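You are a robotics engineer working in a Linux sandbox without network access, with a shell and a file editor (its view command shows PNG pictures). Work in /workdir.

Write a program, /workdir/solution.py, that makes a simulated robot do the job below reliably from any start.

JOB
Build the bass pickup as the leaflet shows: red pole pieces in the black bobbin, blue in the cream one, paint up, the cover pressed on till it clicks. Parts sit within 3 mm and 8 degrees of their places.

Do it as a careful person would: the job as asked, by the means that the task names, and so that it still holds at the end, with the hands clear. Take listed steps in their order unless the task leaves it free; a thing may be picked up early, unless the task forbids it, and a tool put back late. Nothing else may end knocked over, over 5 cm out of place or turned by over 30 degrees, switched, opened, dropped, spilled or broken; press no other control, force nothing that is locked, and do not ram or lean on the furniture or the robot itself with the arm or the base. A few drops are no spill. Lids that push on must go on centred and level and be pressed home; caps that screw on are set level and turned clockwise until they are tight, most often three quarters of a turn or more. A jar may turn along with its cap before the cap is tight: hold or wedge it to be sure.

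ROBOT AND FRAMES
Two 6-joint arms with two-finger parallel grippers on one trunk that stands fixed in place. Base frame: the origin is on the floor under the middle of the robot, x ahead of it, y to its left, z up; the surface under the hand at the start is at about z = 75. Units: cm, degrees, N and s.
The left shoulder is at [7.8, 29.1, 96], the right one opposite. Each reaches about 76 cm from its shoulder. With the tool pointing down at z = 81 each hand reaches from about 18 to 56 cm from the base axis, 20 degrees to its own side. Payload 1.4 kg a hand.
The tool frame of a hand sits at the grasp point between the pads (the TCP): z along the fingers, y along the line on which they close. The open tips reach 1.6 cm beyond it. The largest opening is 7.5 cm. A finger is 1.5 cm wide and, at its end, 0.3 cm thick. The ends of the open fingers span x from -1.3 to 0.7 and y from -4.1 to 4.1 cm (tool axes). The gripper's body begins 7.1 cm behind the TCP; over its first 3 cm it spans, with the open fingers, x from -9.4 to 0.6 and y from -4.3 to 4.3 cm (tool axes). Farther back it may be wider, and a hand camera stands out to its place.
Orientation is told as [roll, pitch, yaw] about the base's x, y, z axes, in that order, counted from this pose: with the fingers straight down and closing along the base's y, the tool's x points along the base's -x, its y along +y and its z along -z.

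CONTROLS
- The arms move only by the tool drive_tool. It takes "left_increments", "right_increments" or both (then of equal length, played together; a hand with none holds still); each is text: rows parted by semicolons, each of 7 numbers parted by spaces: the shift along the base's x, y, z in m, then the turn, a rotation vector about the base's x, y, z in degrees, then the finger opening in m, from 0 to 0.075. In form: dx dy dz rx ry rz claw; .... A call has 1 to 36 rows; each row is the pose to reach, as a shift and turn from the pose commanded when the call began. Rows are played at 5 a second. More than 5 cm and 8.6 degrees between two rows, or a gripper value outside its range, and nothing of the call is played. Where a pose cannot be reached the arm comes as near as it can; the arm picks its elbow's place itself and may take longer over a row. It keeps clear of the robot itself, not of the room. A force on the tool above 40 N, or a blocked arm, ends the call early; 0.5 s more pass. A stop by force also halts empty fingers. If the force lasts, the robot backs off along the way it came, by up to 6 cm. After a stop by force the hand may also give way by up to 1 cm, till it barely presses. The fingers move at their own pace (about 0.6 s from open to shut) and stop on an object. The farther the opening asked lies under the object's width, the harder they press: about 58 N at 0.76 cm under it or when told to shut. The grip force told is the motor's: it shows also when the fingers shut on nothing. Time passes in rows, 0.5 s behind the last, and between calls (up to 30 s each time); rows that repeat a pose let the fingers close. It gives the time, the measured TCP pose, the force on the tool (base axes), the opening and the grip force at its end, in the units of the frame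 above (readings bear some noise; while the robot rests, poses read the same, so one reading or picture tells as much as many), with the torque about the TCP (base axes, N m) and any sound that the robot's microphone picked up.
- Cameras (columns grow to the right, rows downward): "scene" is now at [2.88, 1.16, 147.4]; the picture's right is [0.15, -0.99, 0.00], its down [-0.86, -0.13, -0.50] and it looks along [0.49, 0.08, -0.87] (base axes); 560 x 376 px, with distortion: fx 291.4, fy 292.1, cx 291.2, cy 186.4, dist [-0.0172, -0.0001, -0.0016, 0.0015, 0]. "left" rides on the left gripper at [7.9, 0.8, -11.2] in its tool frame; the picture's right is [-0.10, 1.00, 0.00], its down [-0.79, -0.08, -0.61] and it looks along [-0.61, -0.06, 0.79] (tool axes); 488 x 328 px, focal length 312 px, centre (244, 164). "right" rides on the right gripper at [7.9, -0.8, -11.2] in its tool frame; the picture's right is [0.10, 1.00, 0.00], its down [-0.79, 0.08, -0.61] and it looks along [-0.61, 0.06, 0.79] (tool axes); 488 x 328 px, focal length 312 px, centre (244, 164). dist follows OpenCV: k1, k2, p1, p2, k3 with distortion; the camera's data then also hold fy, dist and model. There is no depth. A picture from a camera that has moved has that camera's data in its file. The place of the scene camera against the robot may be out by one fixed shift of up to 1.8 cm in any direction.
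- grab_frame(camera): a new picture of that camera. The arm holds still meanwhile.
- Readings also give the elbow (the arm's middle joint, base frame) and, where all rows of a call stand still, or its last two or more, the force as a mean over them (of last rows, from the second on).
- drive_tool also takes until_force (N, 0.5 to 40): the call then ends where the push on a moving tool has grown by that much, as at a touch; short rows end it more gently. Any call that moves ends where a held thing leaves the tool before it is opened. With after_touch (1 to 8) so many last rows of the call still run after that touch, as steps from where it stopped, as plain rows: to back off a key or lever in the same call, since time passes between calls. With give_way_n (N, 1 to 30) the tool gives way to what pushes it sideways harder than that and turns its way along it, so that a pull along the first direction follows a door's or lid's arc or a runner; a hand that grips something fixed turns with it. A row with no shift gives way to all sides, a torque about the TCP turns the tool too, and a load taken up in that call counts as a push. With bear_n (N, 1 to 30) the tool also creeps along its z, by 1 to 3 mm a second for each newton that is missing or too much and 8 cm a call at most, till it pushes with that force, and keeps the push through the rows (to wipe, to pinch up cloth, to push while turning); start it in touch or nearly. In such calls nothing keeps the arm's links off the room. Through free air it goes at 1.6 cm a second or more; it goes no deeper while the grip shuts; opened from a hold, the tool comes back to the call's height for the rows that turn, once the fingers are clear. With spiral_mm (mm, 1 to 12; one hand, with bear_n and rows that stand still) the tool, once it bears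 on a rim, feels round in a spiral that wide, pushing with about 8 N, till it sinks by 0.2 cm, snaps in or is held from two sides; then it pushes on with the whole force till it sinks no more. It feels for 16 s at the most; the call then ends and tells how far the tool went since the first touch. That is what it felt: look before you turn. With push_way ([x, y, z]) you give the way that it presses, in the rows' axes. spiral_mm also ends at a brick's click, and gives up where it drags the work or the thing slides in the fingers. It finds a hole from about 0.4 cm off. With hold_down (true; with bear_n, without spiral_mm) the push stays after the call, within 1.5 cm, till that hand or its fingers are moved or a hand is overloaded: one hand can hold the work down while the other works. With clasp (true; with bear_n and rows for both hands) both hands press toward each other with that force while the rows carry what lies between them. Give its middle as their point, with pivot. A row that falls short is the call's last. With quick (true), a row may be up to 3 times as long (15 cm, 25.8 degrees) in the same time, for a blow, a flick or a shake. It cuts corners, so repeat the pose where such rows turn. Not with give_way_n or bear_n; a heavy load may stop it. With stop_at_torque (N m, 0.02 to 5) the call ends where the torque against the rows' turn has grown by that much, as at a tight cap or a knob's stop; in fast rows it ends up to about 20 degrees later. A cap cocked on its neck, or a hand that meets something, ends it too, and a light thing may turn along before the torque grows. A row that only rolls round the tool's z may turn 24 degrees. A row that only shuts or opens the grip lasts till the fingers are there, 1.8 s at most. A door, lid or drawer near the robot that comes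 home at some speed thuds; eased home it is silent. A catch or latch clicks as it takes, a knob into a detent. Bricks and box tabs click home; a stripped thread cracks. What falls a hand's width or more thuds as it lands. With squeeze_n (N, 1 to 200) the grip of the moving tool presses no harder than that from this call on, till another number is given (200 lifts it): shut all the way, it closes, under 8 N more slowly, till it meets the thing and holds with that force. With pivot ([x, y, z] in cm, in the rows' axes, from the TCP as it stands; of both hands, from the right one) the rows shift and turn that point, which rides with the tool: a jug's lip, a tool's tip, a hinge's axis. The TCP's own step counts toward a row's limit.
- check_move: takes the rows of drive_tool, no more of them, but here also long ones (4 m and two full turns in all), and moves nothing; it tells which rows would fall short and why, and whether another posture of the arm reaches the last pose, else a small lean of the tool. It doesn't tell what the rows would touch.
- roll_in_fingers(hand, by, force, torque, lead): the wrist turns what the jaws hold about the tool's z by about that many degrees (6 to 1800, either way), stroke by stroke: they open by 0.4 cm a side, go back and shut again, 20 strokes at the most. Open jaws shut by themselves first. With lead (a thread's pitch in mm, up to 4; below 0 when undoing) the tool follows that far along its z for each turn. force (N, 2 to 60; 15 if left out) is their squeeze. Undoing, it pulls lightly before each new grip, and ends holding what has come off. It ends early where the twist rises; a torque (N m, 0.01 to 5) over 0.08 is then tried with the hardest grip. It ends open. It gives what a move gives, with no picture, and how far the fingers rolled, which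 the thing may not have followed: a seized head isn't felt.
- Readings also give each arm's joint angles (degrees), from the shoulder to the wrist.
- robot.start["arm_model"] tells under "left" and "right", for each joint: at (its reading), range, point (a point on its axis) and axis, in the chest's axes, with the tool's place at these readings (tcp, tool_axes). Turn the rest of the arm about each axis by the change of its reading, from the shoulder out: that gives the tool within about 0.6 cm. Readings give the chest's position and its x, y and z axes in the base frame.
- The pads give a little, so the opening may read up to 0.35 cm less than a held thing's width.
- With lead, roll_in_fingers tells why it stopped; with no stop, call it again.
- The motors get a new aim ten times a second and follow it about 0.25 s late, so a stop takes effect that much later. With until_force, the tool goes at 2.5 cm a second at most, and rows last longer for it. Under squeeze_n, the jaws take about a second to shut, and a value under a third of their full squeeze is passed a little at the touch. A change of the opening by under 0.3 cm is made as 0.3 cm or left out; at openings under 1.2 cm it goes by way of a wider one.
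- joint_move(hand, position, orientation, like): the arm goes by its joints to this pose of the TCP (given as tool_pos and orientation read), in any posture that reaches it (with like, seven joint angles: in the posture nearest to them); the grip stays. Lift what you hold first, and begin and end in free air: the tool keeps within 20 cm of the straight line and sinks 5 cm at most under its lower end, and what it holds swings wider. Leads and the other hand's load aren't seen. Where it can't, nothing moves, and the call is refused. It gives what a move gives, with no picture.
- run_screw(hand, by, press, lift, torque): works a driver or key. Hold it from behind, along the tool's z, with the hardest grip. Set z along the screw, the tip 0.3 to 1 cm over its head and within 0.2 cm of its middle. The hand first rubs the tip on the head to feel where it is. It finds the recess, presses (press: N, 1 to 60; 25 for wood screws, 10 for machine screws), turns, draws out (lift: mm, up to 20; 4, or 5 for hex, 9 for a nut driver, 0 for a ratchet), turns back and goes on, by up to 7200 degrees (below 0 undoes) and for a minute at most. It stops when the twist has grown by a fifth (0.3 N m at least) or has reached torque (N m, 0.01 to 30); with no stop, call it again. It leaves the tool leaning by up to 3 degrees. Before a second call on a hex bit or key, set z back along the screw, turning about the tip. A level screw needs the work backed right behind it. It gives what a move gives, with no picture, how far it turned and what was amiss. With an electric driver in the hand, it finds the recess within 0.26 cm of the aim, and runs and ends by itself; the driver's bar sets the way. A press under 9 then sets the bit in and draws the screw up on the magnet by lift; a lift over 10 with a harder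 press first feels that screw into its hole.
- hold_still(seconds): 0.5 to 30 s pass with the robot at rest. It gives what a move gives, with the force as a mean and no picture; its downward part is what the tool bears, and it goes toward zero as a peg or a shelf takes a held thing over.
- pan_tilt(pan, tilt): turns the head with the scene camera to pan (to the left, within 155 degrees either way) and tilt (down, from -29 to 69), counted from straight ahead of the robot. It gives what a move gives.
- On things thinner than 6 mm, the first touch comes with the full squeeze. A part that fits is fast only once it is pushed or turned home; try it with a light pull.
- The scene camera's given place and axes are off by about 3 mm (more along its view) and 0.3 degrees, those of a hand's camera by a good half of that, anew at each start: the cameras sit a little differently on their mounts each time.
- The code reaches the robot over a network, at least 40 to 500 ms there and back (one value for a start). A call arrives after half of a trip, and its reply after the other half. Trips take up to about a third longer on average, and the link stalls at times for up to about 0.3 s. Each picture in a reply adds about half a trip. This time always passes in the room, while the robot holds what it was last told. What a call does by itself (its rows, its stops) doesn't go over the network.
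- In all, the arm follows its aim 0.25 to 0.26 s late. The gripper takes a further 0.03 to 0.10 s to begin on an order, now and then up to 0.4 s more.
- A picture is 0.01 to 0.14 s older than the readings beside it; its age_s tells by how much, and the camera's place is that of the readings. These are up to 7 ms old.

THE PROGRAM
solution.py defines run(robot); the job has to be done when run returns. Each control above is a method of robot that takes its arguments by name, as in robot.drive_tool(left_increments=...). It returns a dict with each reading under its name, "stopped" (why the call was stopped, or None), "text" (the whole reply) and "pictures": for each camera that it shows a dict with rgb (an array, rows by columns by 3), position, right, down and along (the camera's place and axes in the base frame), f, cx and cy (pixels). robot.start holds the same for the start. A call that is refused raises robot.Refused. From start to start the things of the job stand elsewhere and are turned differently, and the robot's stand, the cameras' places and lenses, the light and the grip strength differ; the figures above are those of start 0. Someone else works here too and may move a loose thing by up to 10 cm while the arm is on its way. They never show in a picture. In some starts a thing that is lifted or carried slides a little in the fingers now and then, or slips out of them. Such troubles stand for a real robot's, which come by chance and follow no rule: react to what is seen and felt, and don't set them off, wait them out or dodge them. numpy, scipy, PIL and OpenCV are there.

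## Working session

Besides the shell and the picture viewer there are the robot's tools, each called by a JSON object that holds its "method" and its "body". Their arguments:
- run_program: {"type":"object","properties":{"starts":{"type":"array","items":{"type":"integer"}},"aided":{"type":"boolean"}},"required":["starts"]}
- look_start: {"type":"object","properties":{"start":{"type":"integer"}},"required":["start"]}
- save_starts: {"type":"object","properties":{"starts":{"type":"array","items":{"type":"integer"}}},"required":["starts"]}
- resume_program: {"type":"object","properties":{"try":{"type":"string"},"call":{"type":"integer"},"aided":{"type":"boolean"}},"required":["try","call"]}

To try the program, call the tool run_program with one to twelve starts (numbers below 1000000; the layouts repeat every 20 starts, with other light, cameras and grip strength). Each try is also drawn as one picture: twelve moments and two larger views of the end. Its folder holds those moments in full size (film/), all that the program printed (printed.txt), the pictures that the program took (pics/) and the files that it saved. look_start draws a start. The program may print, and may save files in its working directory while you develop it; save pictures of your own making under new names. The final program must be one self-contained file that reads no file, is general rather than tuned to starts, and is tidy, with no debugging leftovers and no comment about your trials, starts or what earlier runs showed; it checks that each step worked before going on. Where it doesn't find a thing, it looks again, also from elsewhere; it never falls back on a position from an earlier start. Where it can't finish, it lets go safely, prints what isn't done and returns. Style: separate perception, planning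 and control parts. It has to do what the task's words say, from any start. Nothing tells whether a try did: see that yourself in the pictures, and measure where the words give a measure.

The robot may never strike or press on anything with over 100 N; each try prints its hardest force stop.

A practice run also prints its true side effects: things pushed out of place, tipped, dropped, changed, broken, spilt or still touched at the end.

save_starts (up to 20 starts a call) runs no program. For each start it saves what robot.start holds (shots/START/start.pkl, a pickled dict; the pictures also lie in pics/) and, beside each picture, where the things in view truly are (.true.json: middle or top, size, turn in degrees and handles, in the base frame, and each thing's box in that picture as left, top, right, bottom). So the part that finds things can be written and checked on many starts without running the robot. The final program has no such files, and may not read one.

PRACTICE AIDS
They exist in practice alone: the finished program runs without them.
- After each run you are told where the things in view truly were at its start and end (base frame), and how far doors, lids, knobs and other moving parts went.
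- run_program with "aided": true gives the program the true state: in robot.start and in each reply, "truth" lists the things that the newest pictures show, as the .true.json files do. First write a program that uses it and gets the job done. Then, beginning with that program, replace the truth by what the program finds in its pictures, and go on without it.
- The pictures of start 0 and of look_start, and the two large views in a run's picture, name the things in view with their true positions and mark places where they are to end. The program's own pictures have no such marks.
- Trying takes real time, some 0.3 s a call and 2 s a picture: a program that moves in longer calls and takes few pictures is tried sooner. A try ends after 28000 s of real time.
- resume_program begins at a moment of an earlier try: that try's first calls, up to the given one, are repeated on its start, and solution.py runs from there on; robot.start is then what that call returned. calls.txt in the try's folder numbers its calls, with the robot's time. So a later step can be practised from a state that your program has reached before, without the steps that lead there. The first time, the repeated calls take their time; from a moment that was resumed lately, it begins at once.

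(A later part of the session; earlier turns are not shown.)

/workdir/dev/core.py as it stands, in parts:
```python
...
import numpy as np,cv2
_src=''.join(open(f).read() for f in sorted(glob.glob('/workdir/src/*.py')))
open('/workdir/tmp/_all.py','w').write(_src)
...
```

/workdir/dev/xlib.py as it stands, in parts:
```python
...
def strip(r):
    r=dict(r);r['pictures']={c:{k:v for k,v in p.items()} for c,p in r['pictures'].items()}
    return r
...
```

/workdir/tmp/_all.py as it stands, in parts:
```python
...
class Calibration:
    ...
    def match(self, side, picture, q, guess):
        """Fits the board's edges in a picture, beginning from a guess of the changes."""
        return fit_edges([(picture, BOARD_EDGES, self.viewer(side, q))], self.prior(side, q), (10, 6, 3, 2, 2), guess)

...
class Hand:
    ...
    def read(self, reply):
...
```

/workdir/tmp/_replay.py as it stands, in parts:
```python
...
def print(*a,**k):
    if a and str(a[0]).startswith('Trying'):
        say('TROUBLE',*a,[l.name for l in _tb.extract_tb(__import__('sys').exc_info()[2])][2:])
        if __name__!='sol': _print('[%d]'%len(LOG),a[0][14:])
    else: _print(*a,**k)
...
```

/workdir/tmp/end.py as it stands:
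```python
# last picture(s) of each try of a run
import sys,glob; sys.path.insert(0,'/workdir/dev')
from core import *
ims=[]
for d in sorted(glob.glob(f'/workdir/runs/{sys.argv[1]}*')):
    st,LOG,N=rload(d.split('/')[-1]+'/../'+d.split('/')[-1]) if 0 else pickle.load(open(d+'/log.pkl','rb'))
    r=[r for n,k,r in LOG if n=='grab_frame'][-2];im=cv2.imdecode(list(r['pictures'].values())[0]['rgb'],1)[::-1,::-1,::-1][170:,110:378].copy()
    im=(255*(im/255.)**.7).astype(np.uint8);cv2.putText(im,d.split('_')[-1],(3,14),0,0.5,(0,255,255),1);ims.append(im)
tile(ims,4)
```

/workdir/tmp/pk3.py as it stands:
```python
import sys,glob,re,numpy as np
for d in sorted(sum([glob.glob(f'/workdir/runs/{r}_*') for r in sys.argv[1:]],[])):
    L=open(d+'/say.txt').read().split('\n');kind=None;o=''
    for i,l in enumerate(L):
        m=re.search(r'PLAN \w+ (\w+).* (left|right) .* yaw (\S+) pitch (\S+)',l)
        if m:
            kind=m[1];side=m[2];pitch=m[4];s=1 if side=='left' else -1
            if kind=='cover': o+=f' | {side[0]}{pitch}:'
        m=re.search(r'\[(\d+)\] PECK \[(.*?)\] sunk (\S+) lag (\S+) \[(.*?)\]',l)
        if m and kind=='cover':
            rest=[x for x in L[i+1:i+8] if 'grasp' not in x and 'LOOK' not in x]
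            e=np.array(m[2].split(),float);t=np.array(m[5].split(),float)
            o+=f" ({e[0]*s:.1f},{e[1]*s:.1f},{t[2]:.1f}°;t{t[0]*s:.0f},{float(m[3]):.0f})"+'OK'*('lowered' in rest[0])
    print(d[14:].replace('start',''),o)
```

```bash
cd /workdir && cp -r src bak/src_c8b && python3 tmp/end.py 032 && python3 tmp/pk3.py 032 && python3 tmp/pk2.py 031 032 | cut -c1-150; grep -c snap runs/032*/say.txt | tr '\n' ' '
```

```text
032_101  | r-20: (0.3,-0.1,-0.0°;t0,6)OK
032_103  | r-30: (0.3,-0.9,-0.1°;t0,7)OK
032_108  | r0: (-0.3,0.8,0.1°;t0,5)OK
032_111  | r3: (-0.3,0.3,0.2°;t-0,6)OK
032_112  | r-6: (0.1,0.1,-0.3°;t-0,6)OK
032_113  | r0: (0.2,0.6,0.0°;t0,5)OK
032_114  | r-1: (0.3,0.7,-0.1°;t-0,-2) (-1.7,0.4,-0.1°;t-0,-0) (0.9,-0.3,-0.1°;t-0,-1) (-0.8,-0.9,0.0°;t-0,5)OK
032_117  | r0: (-0.3,-0.8,0.0°;t4,-1) (0.1,1.5,-0.4°;t-3,-2) (0.5,0.2,0.3°;t-0,-2) (-0.5,0.8,-0.4°;t-0,4)OK
032_118  | r0: (-0.4,0.8,0.0°;t0,6)OK
032_119  | r-20: (1.1,0.6,0.1°;t0,7)OK
pole 167 ok 132
 rejected after lower:
 not entered but sunk>2:
    ('031/7:113', array([-0.44,  1.55,  9.92]), 2.06, 3.34) 
    ('032/113:256', array([-0.47, -1.78,  8.72]), 3.25, 4.83) 
 entered with small sunk:
 lowered with lag>4:
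    ('032/101:104', array([-0.89, -0.05,  2.28]), 9.4, 3.2) (0.1, array([ 0.5, -1.1,  2.2]), 5.75)
    ('032/108:337', array([-0.17, -0.43,  6.49]), 5.51, 1.13) (0.2, array([-0.6, -0.5,  2.7]), 4.34)
    ('032/112:210', array([0.26, 0.44, 5.7 ]), 6.28, 0.66) (0.2, array([-0.2, -0.2,  4.2]), 4.56)
    ('032/113:280', array([0.01, 1.81, 4.14]), 7.43, 0.69) (0.1, array([ 0.2, -0.8,  3.3]), 5.47)
 lateral of success [0.56 1.15 3.33 3.66]
 lateral of misses [1.28 2.1  4.64 5.9 ]
bobbin 47 ok 32
 rejected after lower:
 not entered but sunk>2:
    ('032/113:69', array([-1.44,  1.42, 14.57]), 1.39, 3.17) 
    ('032/113:71', array([-0.3 ,  0.48, 14.65]), 1.28, 3.31) 
    ('032/113:73', array([-6.900e-01, -1.000e-02,  1.459e+01]), 1.28, 3.34) 
    ('032/113:75', array([ 1.43, -0.4 , 14.91]), 1.04, 3.79) 
    ('032/114:59', array([-1.14,  2.07, 14.49]), 1.47, 2.26) 
 entered with small sunk:
    ('032/111:65', array([ 0.29, -0.81, 13.64]), 2.15, 2.64) (0.1, array([ 0.1, -0.9,  2. ]), 1.9)
    ('032/114:61', array([-0.08, -3.37, 11.84]), 2.5, 0.13) (0.1, array([-0.1, -1.9,  1.6]), 1.55)
    ('032/117:84', array([ 0.38, -0.2 , 13.02]), 2.92, 1.29) (1.05, array([ 0.5, -0.1, 10.9]), 1.78)
 lowered with lag>4:
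 lateral of success [0.64 1.49 2.83 3.37]
 lateral of misses [1.18 2.1  2.33 2.36]
cover 26 ok 16
 rejected after lower:
 not entered but sunk>2:
 entered with small sunk:
 lowered with lag>4:
    ('031/22:344', array([ 0.33, -1.11,  6.57]), 5.34, 0.31) (0.1, array([0.2, 1. , 2.6]), 4.33)
    ('031/9:642', array([-0.08,  0.19,  6.19]), 3.28, 0.55) (0.1, array([0.1, 0.5, 2.7]), 5.25)
    ('032/101:394', array([-0.35,  0.07,  5.67]), 6.05, -0.55) (0.1, array([-0. ,  0.5,  2.3]), 4.57)
    ('032/117:353', array([ 0.53, -0.84,  7.4 ]), 4.43, 1.2) (0.1, array([ 0.4, -0.9,  3.6]), 5.02)
 lateral of success [0.87 1.17 1.18 1.19]
 lateral of misses [0.91 1.81 2.22 2.26]
runs/032_start101/say.txt:1 runs/032_start103/say.txt:1 runs/032_start108/say.txt:1 runs/032_start111/say.txt:1 runs/032_start112/say.txt:1 runs/032_start113/say.txt:1 runs/032_start114/say.txt:1 runs/032_start117/say.txt:1 runs/032_start118/say.txt:1 runs/032_start119/say.txt:1 
```

View /workdir/tmp/a.png

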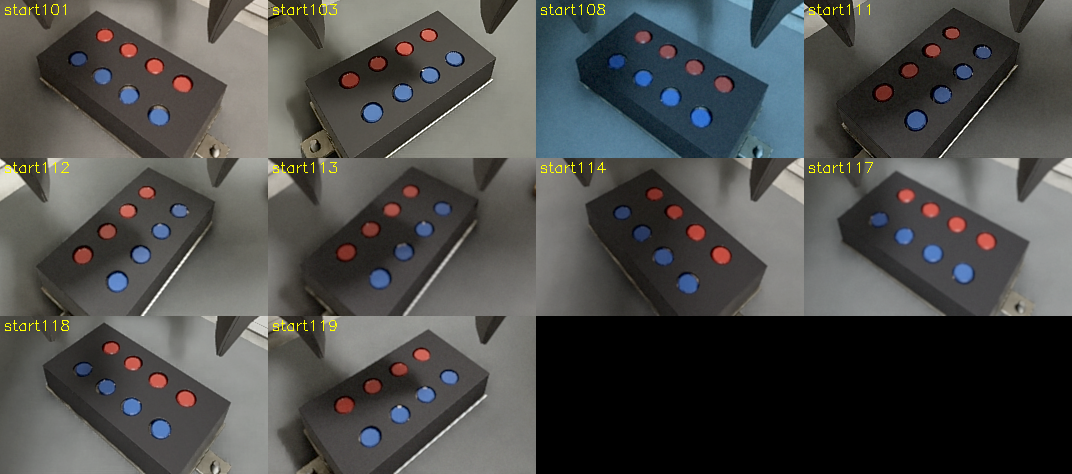

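```bash
cd /workdir && cat > dev/final.py <<'E'
# builds the final, stripped program into the given file
import glob,re,sys,ast,collections
lines=''.join(open(f).read() for f in sorted(glob.glob('/workdir/src/*.py'))).split('\n')
lines=[l for l in lines if not re.match(r'\s*((if|for) .*: )?say\(',l) and not l.endswith('# DEV')]
s='\n'.join(lines);s=re.sub(r'\n{4,}','\n\n\n',s).rstrip()+'\n'
open(sys.argv[1],'w').write(s);tree=ast.parse(s)
for i,l in enumerate(s.split('\n'),1):
    if len(l)>120 or l!=l.rstrip(): print('long',i,len(l),l.strip())
words=collections.Counter(re.findall(r'[A-Za-z_]\w*',s))
defs=set()
for n in ast.walk(tree):
    if isinstance(n,(ast.FunctionDef,ast.ClassDef)): defs.add(n.name)
    if isinstance(n,ast.Name) and isinstance(n.ctx,ast.Store): defs.add(n.id)
    if isinstance(n,ast.Attribute) and isinstance(n.ctx,ast.Store): defs.add(n.attr)
    if isinstance(n,ast.alias): defs.add(n.asname or n.name)
print('unused',[d for d in defs if words[d]<2 and not d.startswith('__')])
for f in ast.walk(tree):
    if isinstance(f,ast.FunctionDef):
        load={n.id for n in ast.walk(f) if isinstance(n,ast.Name) and isinstance(n.ctx,ast.Load)}
        store={n.id for n in ast.walk(f) if isinstance(n,ast.Name) and isinstance(n.ctx,ast.Store)}|{a.arg for a in f.args.args}|{n.name for n in ast.walk(f) if isinstance(n,ast.ExceptHandler) and n.name}
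        u=store-load-{'_','self'}
        if u: print('unused in',f.name,u)
aload={n.attr for n in ast.walk(tree) if isinstance(n,ast.Attribute) and isinstance(n.ctx,ast.Load)}
print('attrs never read',{n.attr for n in ast.walk(tree) if isinstance(n,ast.Attribute) and isinstance(n.ctx,ast.Store)}-aload)
print('leftovers',[w for w in ('say','tw','extra','ALL','note','DEV') if words[w]],len(s.split('\n')),'lines')
E
python3 dev/final.py tmp/final.py
```

```text
long 759 121 return self.pose(np.vstack([circle(EZ * z, self.half[0], 12).points for z in (-self.half[2], self.half[2])]))
long 873 122 near, far = TIP[0] + TIP_REACH[0], min(TIP[0] - TIP_REACH[1], -np.interp(back, (0, 5.1, 8.7), (0.45, 4.95, 9.35)))
long 878 121 points += [(x, y, z) for x in (-9.4, -7, -4.5, -2, 0.8) for y in (-4.5, -2.2, 0, 2.2, 4.5) for z in (-7.1, -11, -16)]
long 907 130 for solid in SUPPORTS + [p.solid() for p in self.parts if p not in but and (p.fitted or p.kind != "pole" and p.tilt < 3)]:
long 1036 121 bins = np.round(np.arctan2(tangents[:, 1], tangents[:, 0]) / np.pi * DIRECTIONS).astype(int) % DIRECTIONS
long 1038 121 for direction, (k, j, i) in zip(bins, cells(attitude(edges.points) - self.LOW * EZ)))
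long 1248 122 shown = picture.shows(pixels) & in_sight(eye + rays * np.where(expected, along, distance)[:, None], eye, around, 0.03)
long 1459 123 for side, pitch, aside, height in itertools.product((1, -1), (0, 15, -15, 30, -30), (0, 0.3, -0.3), (-0.3, -0.05)):
long 1654 126 best = cheapest([(rise + cost, rise, bow) for rise in (0, 1, 2, 3, 4.5, 6, 8, 11, 16, 22) for cost, bow in self.BOWS],
long 2296 123 fitted = sorted(self.fitted(), key=lambda part: (-round(part.top), np.linalg.norm(part.middle - strays[0].middle)))
unused ['run']
unused in __radd__ {'zero'}
unused in withdraw {'trouble'}
attrs never read set()
leftovers ['extra'] 2381 lines
```

```bash
cd /workdir && ls src dev bak tmp | head -150 && wc -l src/* && python3 dev/final.py tmp/final_test.py
```

```text
bak:
src1
src_c4a
src_c4b
src_c5a
src_c5b
src_c6a
src_c6b
src_c6c
src_c7a
src_c7b
src_c8a
src_c8b

dev:
build.sh
bundle.py
core.py
e1.py
e2.py
e2lib.py
e3.py
e4.py
f1.py
final.py
fitdev.py
old.py
rec.py
replay.py
surv.py
x1.py
x2.py
x3.py
x4.py
x_cm.py
xlib.py

src:
a_geometry.py
b_shapes.py
c_vision.py
d_calibration.py
e_scene.py
f_finding.py
g_planning.py
h_control.py
i_workshop.py
j_assembly.py
k_job.py

tmp:
V007.pkl
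_all.py
_replay.py
a.png
an1.py
an2.py
au.py
au1.log
au2.log
au2.py
au3.py
au4.py
audit_027_start13.pkl
audit_027_start17.pkl
audit_027_start19.pkl
audit_027_start4.pkl
audit_028_start10.pkl
audit_028_start36.pkl
audit_028_start5.pkl
audit_028_start6.pkl
audit_029_start22.pkl
audit_029_start23.pkl
audit_029_start28.pkl
audit_029_start41.pkl
audit_029_start56.pkl
audit_029_start75.pkl
audit_031_start0.pkl
audit_031_start22.pkl
audit_031_start4.pkl
audit_031_start56.pkl
audit_031_start7.pkl
audit_031_start9.pkl
b.png
b1.py
b2.py
b3.py
b4.py
c.png
cal.py
cal007.pkl
cal2.py
cm1.py
cm2.py
cm3.py
cm4.py
cm5.py
cm_rows.pkl
crop.py
d1.py
d2.py
d3.py
d4.py
d5.py
d6.py
e1.py
e2.py
e3.py
e4.py
e5.py
e6.py
e7.py
e8.py
ed.py
el.py
end.py
errs.py
errs_027_start16.pkl
errs_027_start32.pkl
errs_027_start4.pkl
errs_027_start55.pkl
errs_028_start36.pkl
f1.py
f1.txt
f2.py
final.py
fing.py
fing2.py
fing3.py
held.pkl
k1.py
kin.py
log.sh
looks_020.pkl
med_left.png
med_right.png
mos.py
mos0.png
mos1.png
mos2.png
mos3.png
o1.txt
p1.py
p1a.txt
p1b.txt
p2.py
parts_015_start0.pkl
parts_015_start1.pkl
parts_015_start2.pkl
parts_015_start3.pkl
   167 src/a_geometry.py
   140 src/b_shapes.py
   254 src/c_vision.py
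   177 src/d_calibration.py
   227 src/e_scene.py
   328 src/f_finding.py
   369 src/g_planning.py
   164 src/h_control.py
   169 src/i_workshop.py
   223 src/j_assembly.py
   178 src/k_job.py
  2396 total
long 759 121 return self.pose(np.vstack([circle(EZ * z, self.half[0], 12).points for z in (-self.half[2], self.half[2])]))
long 873 122 near, far = TIP[0] + TIP_REACH[0], min(TIP[0] - TIP_REACH[1], -np.interp(back, (0, 5.1, 8.7), (0.45, 4.95, 9.35)))
long 878 121 points += [(x, y, z) for x in (-9.4, -7, -4.5, -2, 0.8) for y in (-4.5, -2.2, 0, 2.2, 4.5) for z in (-7.1, -11, -16)]
long 907 130 for solid in SUPPORTS + [p.solid() for p in self.parts if p not in but and (p.fitted or p.kind != "pole" and p.tilt < 3)]:
long 1036 121 bins = np.round(np.arctan2(tangents[:, 1], tangents[:, 0]) / np.pi * DIRECTIONS).astype(int) % DIRECTIONS
long 1038 121 for direction, (k, j, i) in zip(bins, cells(attitude(edges.points) - self.LOW * EZ)))
long 1248 122 shown = picture.shows(pixels) & in_sight(eye + rays * np.where(expected, along, distance)[:, None], eye, around, 0.03)
long 1459 123 for side, pitch, aside, height in itertools.product((1, -1), (0, 15, -15, 30, -30), (0, 0.3, -0.3), (-0.3, -0.05)):
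long 1654 126 best = cheapest([(rise + cost, rise, bow) for rise in (0, 1, 2, 3, 4.5, 6, 8, 11, 16, 22) for cost, bow in self.BOWS],
long 2296 123 fitted = sorted(self.fitted(), key=lambda part: (-round(part.top), np.linalg.norm(part.middle - strays[0].middle)))
unused ['run']
unused in __radd__ {'zero'}
unused in withdraw {'trouble'}
attrs never read set()
leftovers ['extra'] 2381 lines
```

```bash
cd /workdir && cat dev/final.py dev/build.sh && cat src/a_geometry.py src/b_shapes.py
```

```text
# builds the final, stripped program into the given file
import glob,re,sys,ast,collections
lines=''.join(open(f).read() for f in sorted(glob.glob('/workdir/src/*.py'))).split('\n')
lines=[l for l in lines if not re.match(r'\s*((if|for) .*: )?say\(',l) and not l.endswith('# DEV')]
s='\n'.join(lines);s=re.sub(r'\n{4,}','\n\n\n',s).rstrip()+'\n'
open(sys.argv[1],'w').write(s);tree=ast.parse(s)
for i,l in enumerate(s.split('\n'),1):
    if len(l)>120 or l!=l.rstrip(): print('long',i,len(l),l.strip())
words=collections.Counter(re.findall(r'[A-Za-z_]\w*',s))
defs=set()
for n in ast.walk(tree):
    if isinstance(n,(ast.FunctionDef,ast.ClassDef)): defs.add(n.name)
    if isinstance(n,ast.Name) and isinstance(n.ctx,ast.Store): defs.add(n.id)
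    if isinstance(n,ast.Attribute) and isinstance(n.ctx,ast.Store): defs.add(n.attr)
    if isinstance(n,ast.alias): defs.add(n.asname or n.name)
print('unused',[d for d in defs if words[d]<2 and not d.startswith('__')])
for f in ast.walk(tree):
    if isinstance(f,ast.FunctionDef):
        load={n.id for n in ast.walk(f) if isinstance(n,ast.Name) and isinstance(n.ctx,ast.Load)}
        store={n.id for n in ast.walk(f) if isinstance(n,ast.Name) and isinstance(n.ctx,ast.Store)}|{a.arg for a in f.args.args}|{n.name for n in ast.walk(f) if isinstance(n,ast.ExceptHandler) and n.name}
        u=store-load-{'_','self'}
        if u: print('unused in',f.name,u)
aload={n.attr for n in ast.walk(tree) if isinstance(n,ast.Attribute) and isinstance(n.ctx,ast.Load)}
print('attrs never read',{n.attr for n in ast.walk(tree) if isinstance(n,ast.Attribute) and isinstance(n.ctx,ast.Store)}-aload)
print('leftovers',[w for w in ('say','tw','extra','ALL','note','DEV') if words[w]],len(s.split('\n')),'lines')
#!/bin/bash
# build.sh [extra files]: development build with recorder;  R="run call" to resume
cd /workdir; cat src/*.py dev/rec.py "$@" > solution.py
if [ -n "$R" ]; then set -- $R; echo "RESUME=('$(basename $(ls -d runs/$1* | head -1))',$2)" >> solution.py; fi
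python3 -m py_compile solution.py
import contextlib
import copy
import functools
import itertools
import re
from dataclasses import dataclass

import cv2
import numpy as np
from scipy import ndimage, optimize
from scipy.spatial.transform import Rotation


class Trouble(Exception):
    """A step could not be done as planned."""


# ======================================================================================
# Geometry
# ======================================================================================

EX, EY, EZ = np.eye(3)
TOOL_DOWN = np.diag([-1.0, 1.0, -1.0])


def unit(v):
    return np.asarray(v, float) / np.linalg.norm(v)


def turn(vector):
    """Rotation matrix of a rotation vector (radians)."""
    return cv2.Rodrigues(np.asarray(vector, float))[0]


def turn_of(matrix):
    """Rotation vector (radians) of a rotation matrix."""
    return Rotation.from_matrix(matrix).as_rotvec()


def about(axis, degrees):
    return turn(np.asarray(axis) * np.radians(degrees))


def angle_between(a, b):
    return np.degrees(np.arccos(np.clip(unit(a) @ unit(b), -1, 1)))


def turn_onto(a, b):
    """The smallest rotation that takes direction a to direction b."""
    axis = np.cross(unit(a), unit(b))
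    size = np.linalg.norm(axis)
    if size < 1e-9:
        return np.eye(3) if np.dot(a, b) > 0 else about(unit(np.cross(a, [0.3, 0.5, 0.8])), 180)
    return about(axis / size, angle_between(a, b))


def tool_axes(yaw=0.0, pitch=0.0, roll=0.0):
    """Axes of a downward tool; with a negative pitch the fingers lean away from the camera."""
    return about(EZ, yaw) @ about(EY, pitch) @ about(EX, roll) @ TOOL_DOWN


class Pose:
    """A rigid placement: axes R and origin p."""

    def __init__(self, R=None, p=(0, 0, 0)):
        self.R = np.eye(3) if R is None else R
        self.p = np.asarray(p, float)

    def __call__(self, points):
        return np.asarray(points, float) @ self.R.T + self.p

    def __matmul__(self, other):
        return Pose(self.R @ other.R, self(other.p))

    @property
    def inv(self):
        return Pose(self.R.T, -self.p @ self.R)

    def shifted(self, shift):
        return Pose(self.R, self.p + shift)

    def nudged(self, twist):
        """Shifted by twist[:3] and turned about its own origin by twist[3:] (outer axes)."""
        return Pose(turn(twist[3:]) @ self.R, self.p + twist[:3])

    def twist_to(self, other):
        return np.r_[other.p - self.p, turn_of(other.R @ self.R.T)]


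def blend(a, b, share):
    return a.nudged(a.twist_to(b) * share)


def box_corners(low, high):
    return np.array([[x, y, z] for x in (low[0], high[0]) for y in (low[1], high[1])
                     for z in (low[2], high[2])], float)


def distance_to_segment(points, a, b):
    share = np.clip((points - a) @ (b - a) / ((b - a) @ (b - a)), 0, 1)
    return np.linalg.norm(points - a - np.outer(share, b - a), axis=1)


class Chain:
    """Kinematics of one arm, from the robot's own arm model."""

    MOVING = [0, 1, 3, 4, 5, 6]
    STRAIGHT_ELBOW = np.radians(13.8)

    def __init__(self, start, side):
        model = start["arm_model"][side]
        chest = np.asarray(start["chest position"], float)
        self.q0 = np.radians(model["at"])[self.MOVING]
        self.low, self.high = np.radians(model["range"])[self.MOVING].T
        self.low[2] = self.STRAIGHT_ELBOW
        self.points = np.array(model["point"])[self.MOVING] + chest
        self.axes = np.array([unit(a) for a in np.array(model["axis"])[self.MOVING]])
        axes = Rotation.from_matrix(np.transpose(model["tool_axes"])).as_matrix()
        self.tool0 = Pose(axes, model["tcp"] + chest)

    def frames(self, q):
        """The tool's pose, and a point on and the direction of each joint's axis."""
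        link, points, axes = Pose(), [], []
        for point, axis, change in zip(self.points, self.axes, q - self.q0):
            points.append(link(point))
            axes.append(link.R @ axis)
            R = turn(axis * change)
            link = link @ Pose(R, point - R @ point)
        return link @ self.tool0, np.array(points), np.array(axes)

    def pose(self, q):
        return self.frames(q)[0]

    def jacobian(self, q):
        tool, points, axes = self.frames(q)
        return tool, np.vstack([np.cross(axes, tool.p - points).T, axes.T])

    def solve(self, goal, seed=None):
        """Joint angles that put the tool at goal, or None."""
        q = self.seed(goal) if seed is None else np.array(seed)
        scale = np.array([1, 1, 1, 20, 20, 20.0])
        for _ in range(25):
            tool, J = self.jacobian(q)
            error = tool.twist_to(goal) * scale
            size = np.linalg.norm(error)
            if size < 1e-3:
                return q
            J = J * scale[:, None]
            step = np.linalg.solve(J.T @ J + min(1.0, size) * np.eye(6), J.T @ error)
            q = q + step * min(1.0, 0.5 / np.abs(step).max())
            q[2] = max(q[2], self.STRAIGHT_ELBOW + 0.03)
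        return None

    def seed(self, goal):
        reach = goal.p - self.points[0]
        azimuth = np.arctan2(reach[1], reach[0]) * self.axes[0][2]
        return np.r_[azimuth, np.radians([35, 80, 60, 90, 0])]

    def bend(self, q):
        """Degrees by which the elbow is bent."""
        return np.degrees(q[2] - self.STRAIGHT_ELBOW)

    def margin(self, q):
        """Degrees to the nearest end of a joint's range."""
        return np.degrees(min((q - self.low).min(), (self.high - q).min()))


# ======================================================================================
# Shapes of the parts (cm). A part's origin is the middle of its top face, its y runs
# along its length; the board's origin is on its top face, under the baseplate's middle.
# ======================================================================================

class Edges:
    """Sample points on edges, each with its direction. An edge of a wall also has the wall's
    outward direction and `drop`, the wall's height: positive at its top, negative at its foot."""

    def __init__(self, points, tangents, outward=0.0, drop=0.0):
        self.points = np.asarray(points, float)
        self.tangents = np.broadcast_to(tangents, self.points.shape)
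        self.outward = np.broadcast_to(outward, self.points.shape)
        self.drop = np.broadcast_to(drop, len(self.points))

    def __len__(self):
        return len(self.points)

    def __add__(self, other):
        return Edges(*(np.concatenate(pair) for pair in zip(self.fields(), other.fields())))

    def __radd__(self, zero):
        return self

    def __getitem__(self, keep):
        return Edges(*(field[keep] for field in self.fields()))

    def fields(self):
        return self.points, self.tangents, self.outward, self.drop

    def placed(self, pose):
        return Edges(pose(self.points), self.tangents @ pose.R.T, self.outward @ pose.R.T, self.drop)


def line(a, b, spacing, outward=0.0, drop=0.0):
    a, b = np.asarray(a, float), np.asarray(b, float)
    count = max(1, int(round(np.linalg.norm(b - a) / spacing)))
    along = (np.arange(count)[:, None] + 0.5) / count
    return Edges(a + along * (b - a), unit(b - a), outward, drop)


def rectangle(middle, half, spacing, drop):
    corners = [np.add(middle, [sx * half[0], sy * half[1], 0])
               for sx, sy in ((1, -1), (1, 1), (-1, 1), (-1, -1))]
    return sum(line(a, b, spacing, np.cross(unit(b - a), EZ), drop)
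               for a, b in zip(corners, corners[1:] + corners[:1]))


def slab(top, half, spacing, height):
    """The upper and lower edges of a block."""
    return rectangle(top, half, spacing, height) + rectangle(top - height * EZ, half, spacing, -height)


def circle(middle, radius, count):
    angle = np.arange(count) * 2 * np.pi / count
    radial = np.c_[np.cos(angle), np.sin(angle), np.zeros(count)]
    return Edges(np.add(middle, radius * radial), np.cross(EZ, radial))


TABLE_Z = 75.0
BOARD_HALF, BOARD_THICK = (10.5, 26.0), 1.0
RACK_AT = [(-5.8, 16.5), (-5.8, -16.5)]
RACK_HALF, RACK_TOP, RACK_PITCH, RACK_BORE = (1.1, 6.8), 0.8, 3.6, 0.48
PLATE_HALF, PLATE_TOP, TAB_HALF, TAB_END = (2.7, 5.0), 0.3, 0.7, 6.4
PIN_X, PIN_Y, PIN_TOP, SEAT = 1.2, 4.15, 1.8, 0.2
BOBBIN_HALF, BOBBIN_HIGH, FLANGE = (1.15, 4.6), 1.2, 0.17
BORE_Y, BORE_RADIUS, PIN_HOLE_RADIUS = 1.9 * np.array([-1.5, -0.5, 0.5, 1.5]), 0.5, 0.215
COVER_HALF, COVER_HIGH, COVER_BORE = (2.6, 4.85), 2.1, 0.55
POLE_RADIUS, POLE_LONG, PAINT_LONG = 0.47, 2.1, 1.21


def board_edges():
    edges = slab((0, 0, 0), BOARD_HALF, 0.8, BOARD_THICK)
    for x, y in RACK_AT:
        edges += slab((x, y, RACK_TOP), RACK_HALF, 0.5, RACK_TOP)
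        for k in (-1.5, -0.5, 0.5, 1.5):
            edges += circle((x, y + k * RACK_PITCH, RACK_TOP), RACK_BORE, 8)
    return edges


def plate_edges():
    plate, tabs = (rectangle((0, 0, PLATE_TOP), half, 0.2, 0) + rectangle((0, 0, 0), half, 0.4, -PLATE_TOP)
                   for half in (PLATE_HALF, (TAB_HALF, TAB_END)))
    return (plate[np.abs(plate.points[:, 0]) > TAB_HALF + 0.1]
            + tabs[np.abs(tabs.points[:, 1]) > PLATE_HALF[1] + 0.15])


def bobbin_edges():
    edges = rectangle((0, 0, 0), BOBBIN_HALF, 0.2, FLANGE)
    edges += rectangle((0, 0, -FLANGE), BOBBIN_HALF, 0.3, 2 * FLANGE - BOBBIN_HIGH)
    edges += rectangle((0, 0, FLANGE - BOBBIN_HIGH), BOBBIN_HALF, 0.4, -FLANGE)
    edges += rectangle((0, 0, -BOBBIN_HIGH), BOBBIN_HALF, 0.4, -BOBBIN_HIGH)
    edges += sum(circle((0, y, 0), BORE_RADIUS, 20) for y in BORE_Y)
    return edges + sum(circle((0, y, 0), PIN_HOLE_RADIUS, 10) for y in (-PIN_Y, PIN_Y))


def cover_edges():
    edges = slab((0, 0, 0), COVER_HALF, 0.25, COVER_HIGH)
    return edges + sum(circle((x, y, 0), COVER_BORE, 14) for x in (-PIN_X, PIN_X) for y in BORE_Y)


def pole_edges(eye):
    """The outline of a pole piece, and the end of its paint, as seen from a point in its own frame."""
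    bearing = np.arctan2(eye[1], eye[0])
    half = np.arccos(min(1.0, POLE_RADIUS / max(np.hypot(*eye[:2]), 1e-6)))
    edges = 0
    for depth, bevel, behind, count in ((0.025, 0.05, eye[2] > 0, 40), (PAINT_LONG, 0, False, 56),
                                        (POLE_LONG - 0.025, 0.05, eye[2] < -POLE_LONG, 20)):
        rim = circle((0, 0, -depth), POLE_RADIUS - bevel, count)
        edges += rim[rim.points[:, :2] @ unit(eye[:2]) * (-1 if behind else 1) > 0.1]
    for angle in (bearing - half, bearing + half):
        top = POLE_RADIUS * np.array([np.cos(angle), np.sin(angle), 0])
        edges += line(top - 0.1 * EZ, top - PAINT_LONG * EZ, 0.1)
        edges += line(top - PAINT_LONG * EZ, top - (POLE_LONG - 0.1) * EZ, 0.2)
    return edges


PLATE_EDGES, BOBBIN_EDGES, COVER_EDGES = plate_edges(), bobbin_edges(), cover_edges()
BOARD_EDGES = board_edges() + PLATE_EDGES

# One finger in the tool frame, with y counted outward from its gripping face.
TIP = np.array([0.1, 0.0, 1.6])
TIP_REACH = (0.58, 0.88)  # from TIP to the pad's corners toward the camera and away from it
FINGER = dict(near=(0.62, 0.0, 1.6), near_out=(0.62, 0.26, 1.6), far=(-0.45, 0.0, 1.6),
              knee=(0.62, 0.74, -1.07), shoulder=(0.62, 2.09, -4.3), heel=(-4.9, 0.18, -3.5),
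              root=(0.62, 2.7, -5.4), root_top=(0.62, 2.7, -7.1), back=(-8.5, 0.3, -7.1))
CAMERA_AT = {"left": (7.88, 0.77, -11.24), "right": (7.88, -0.77, -11.24)}


def finger_points(names, sign, opening):
    return np.array([FINGER[n] for n in names]) * [1, sign, 1] + [0, sign * opening / 2, 0]


def finger_edges(opening):
    pairs = [("near", "near_out", 0.09), ("near_out", "knee", 0.2), ("knee", "shoulder", 0.3),
             ("near", "far", 0.3), ("far", "heel", 0.6)]
    return sum(line(*finger_points(pair[:2], sign, opening), pair[2])
               for sign in (1, -1) for pair in pairs)
```

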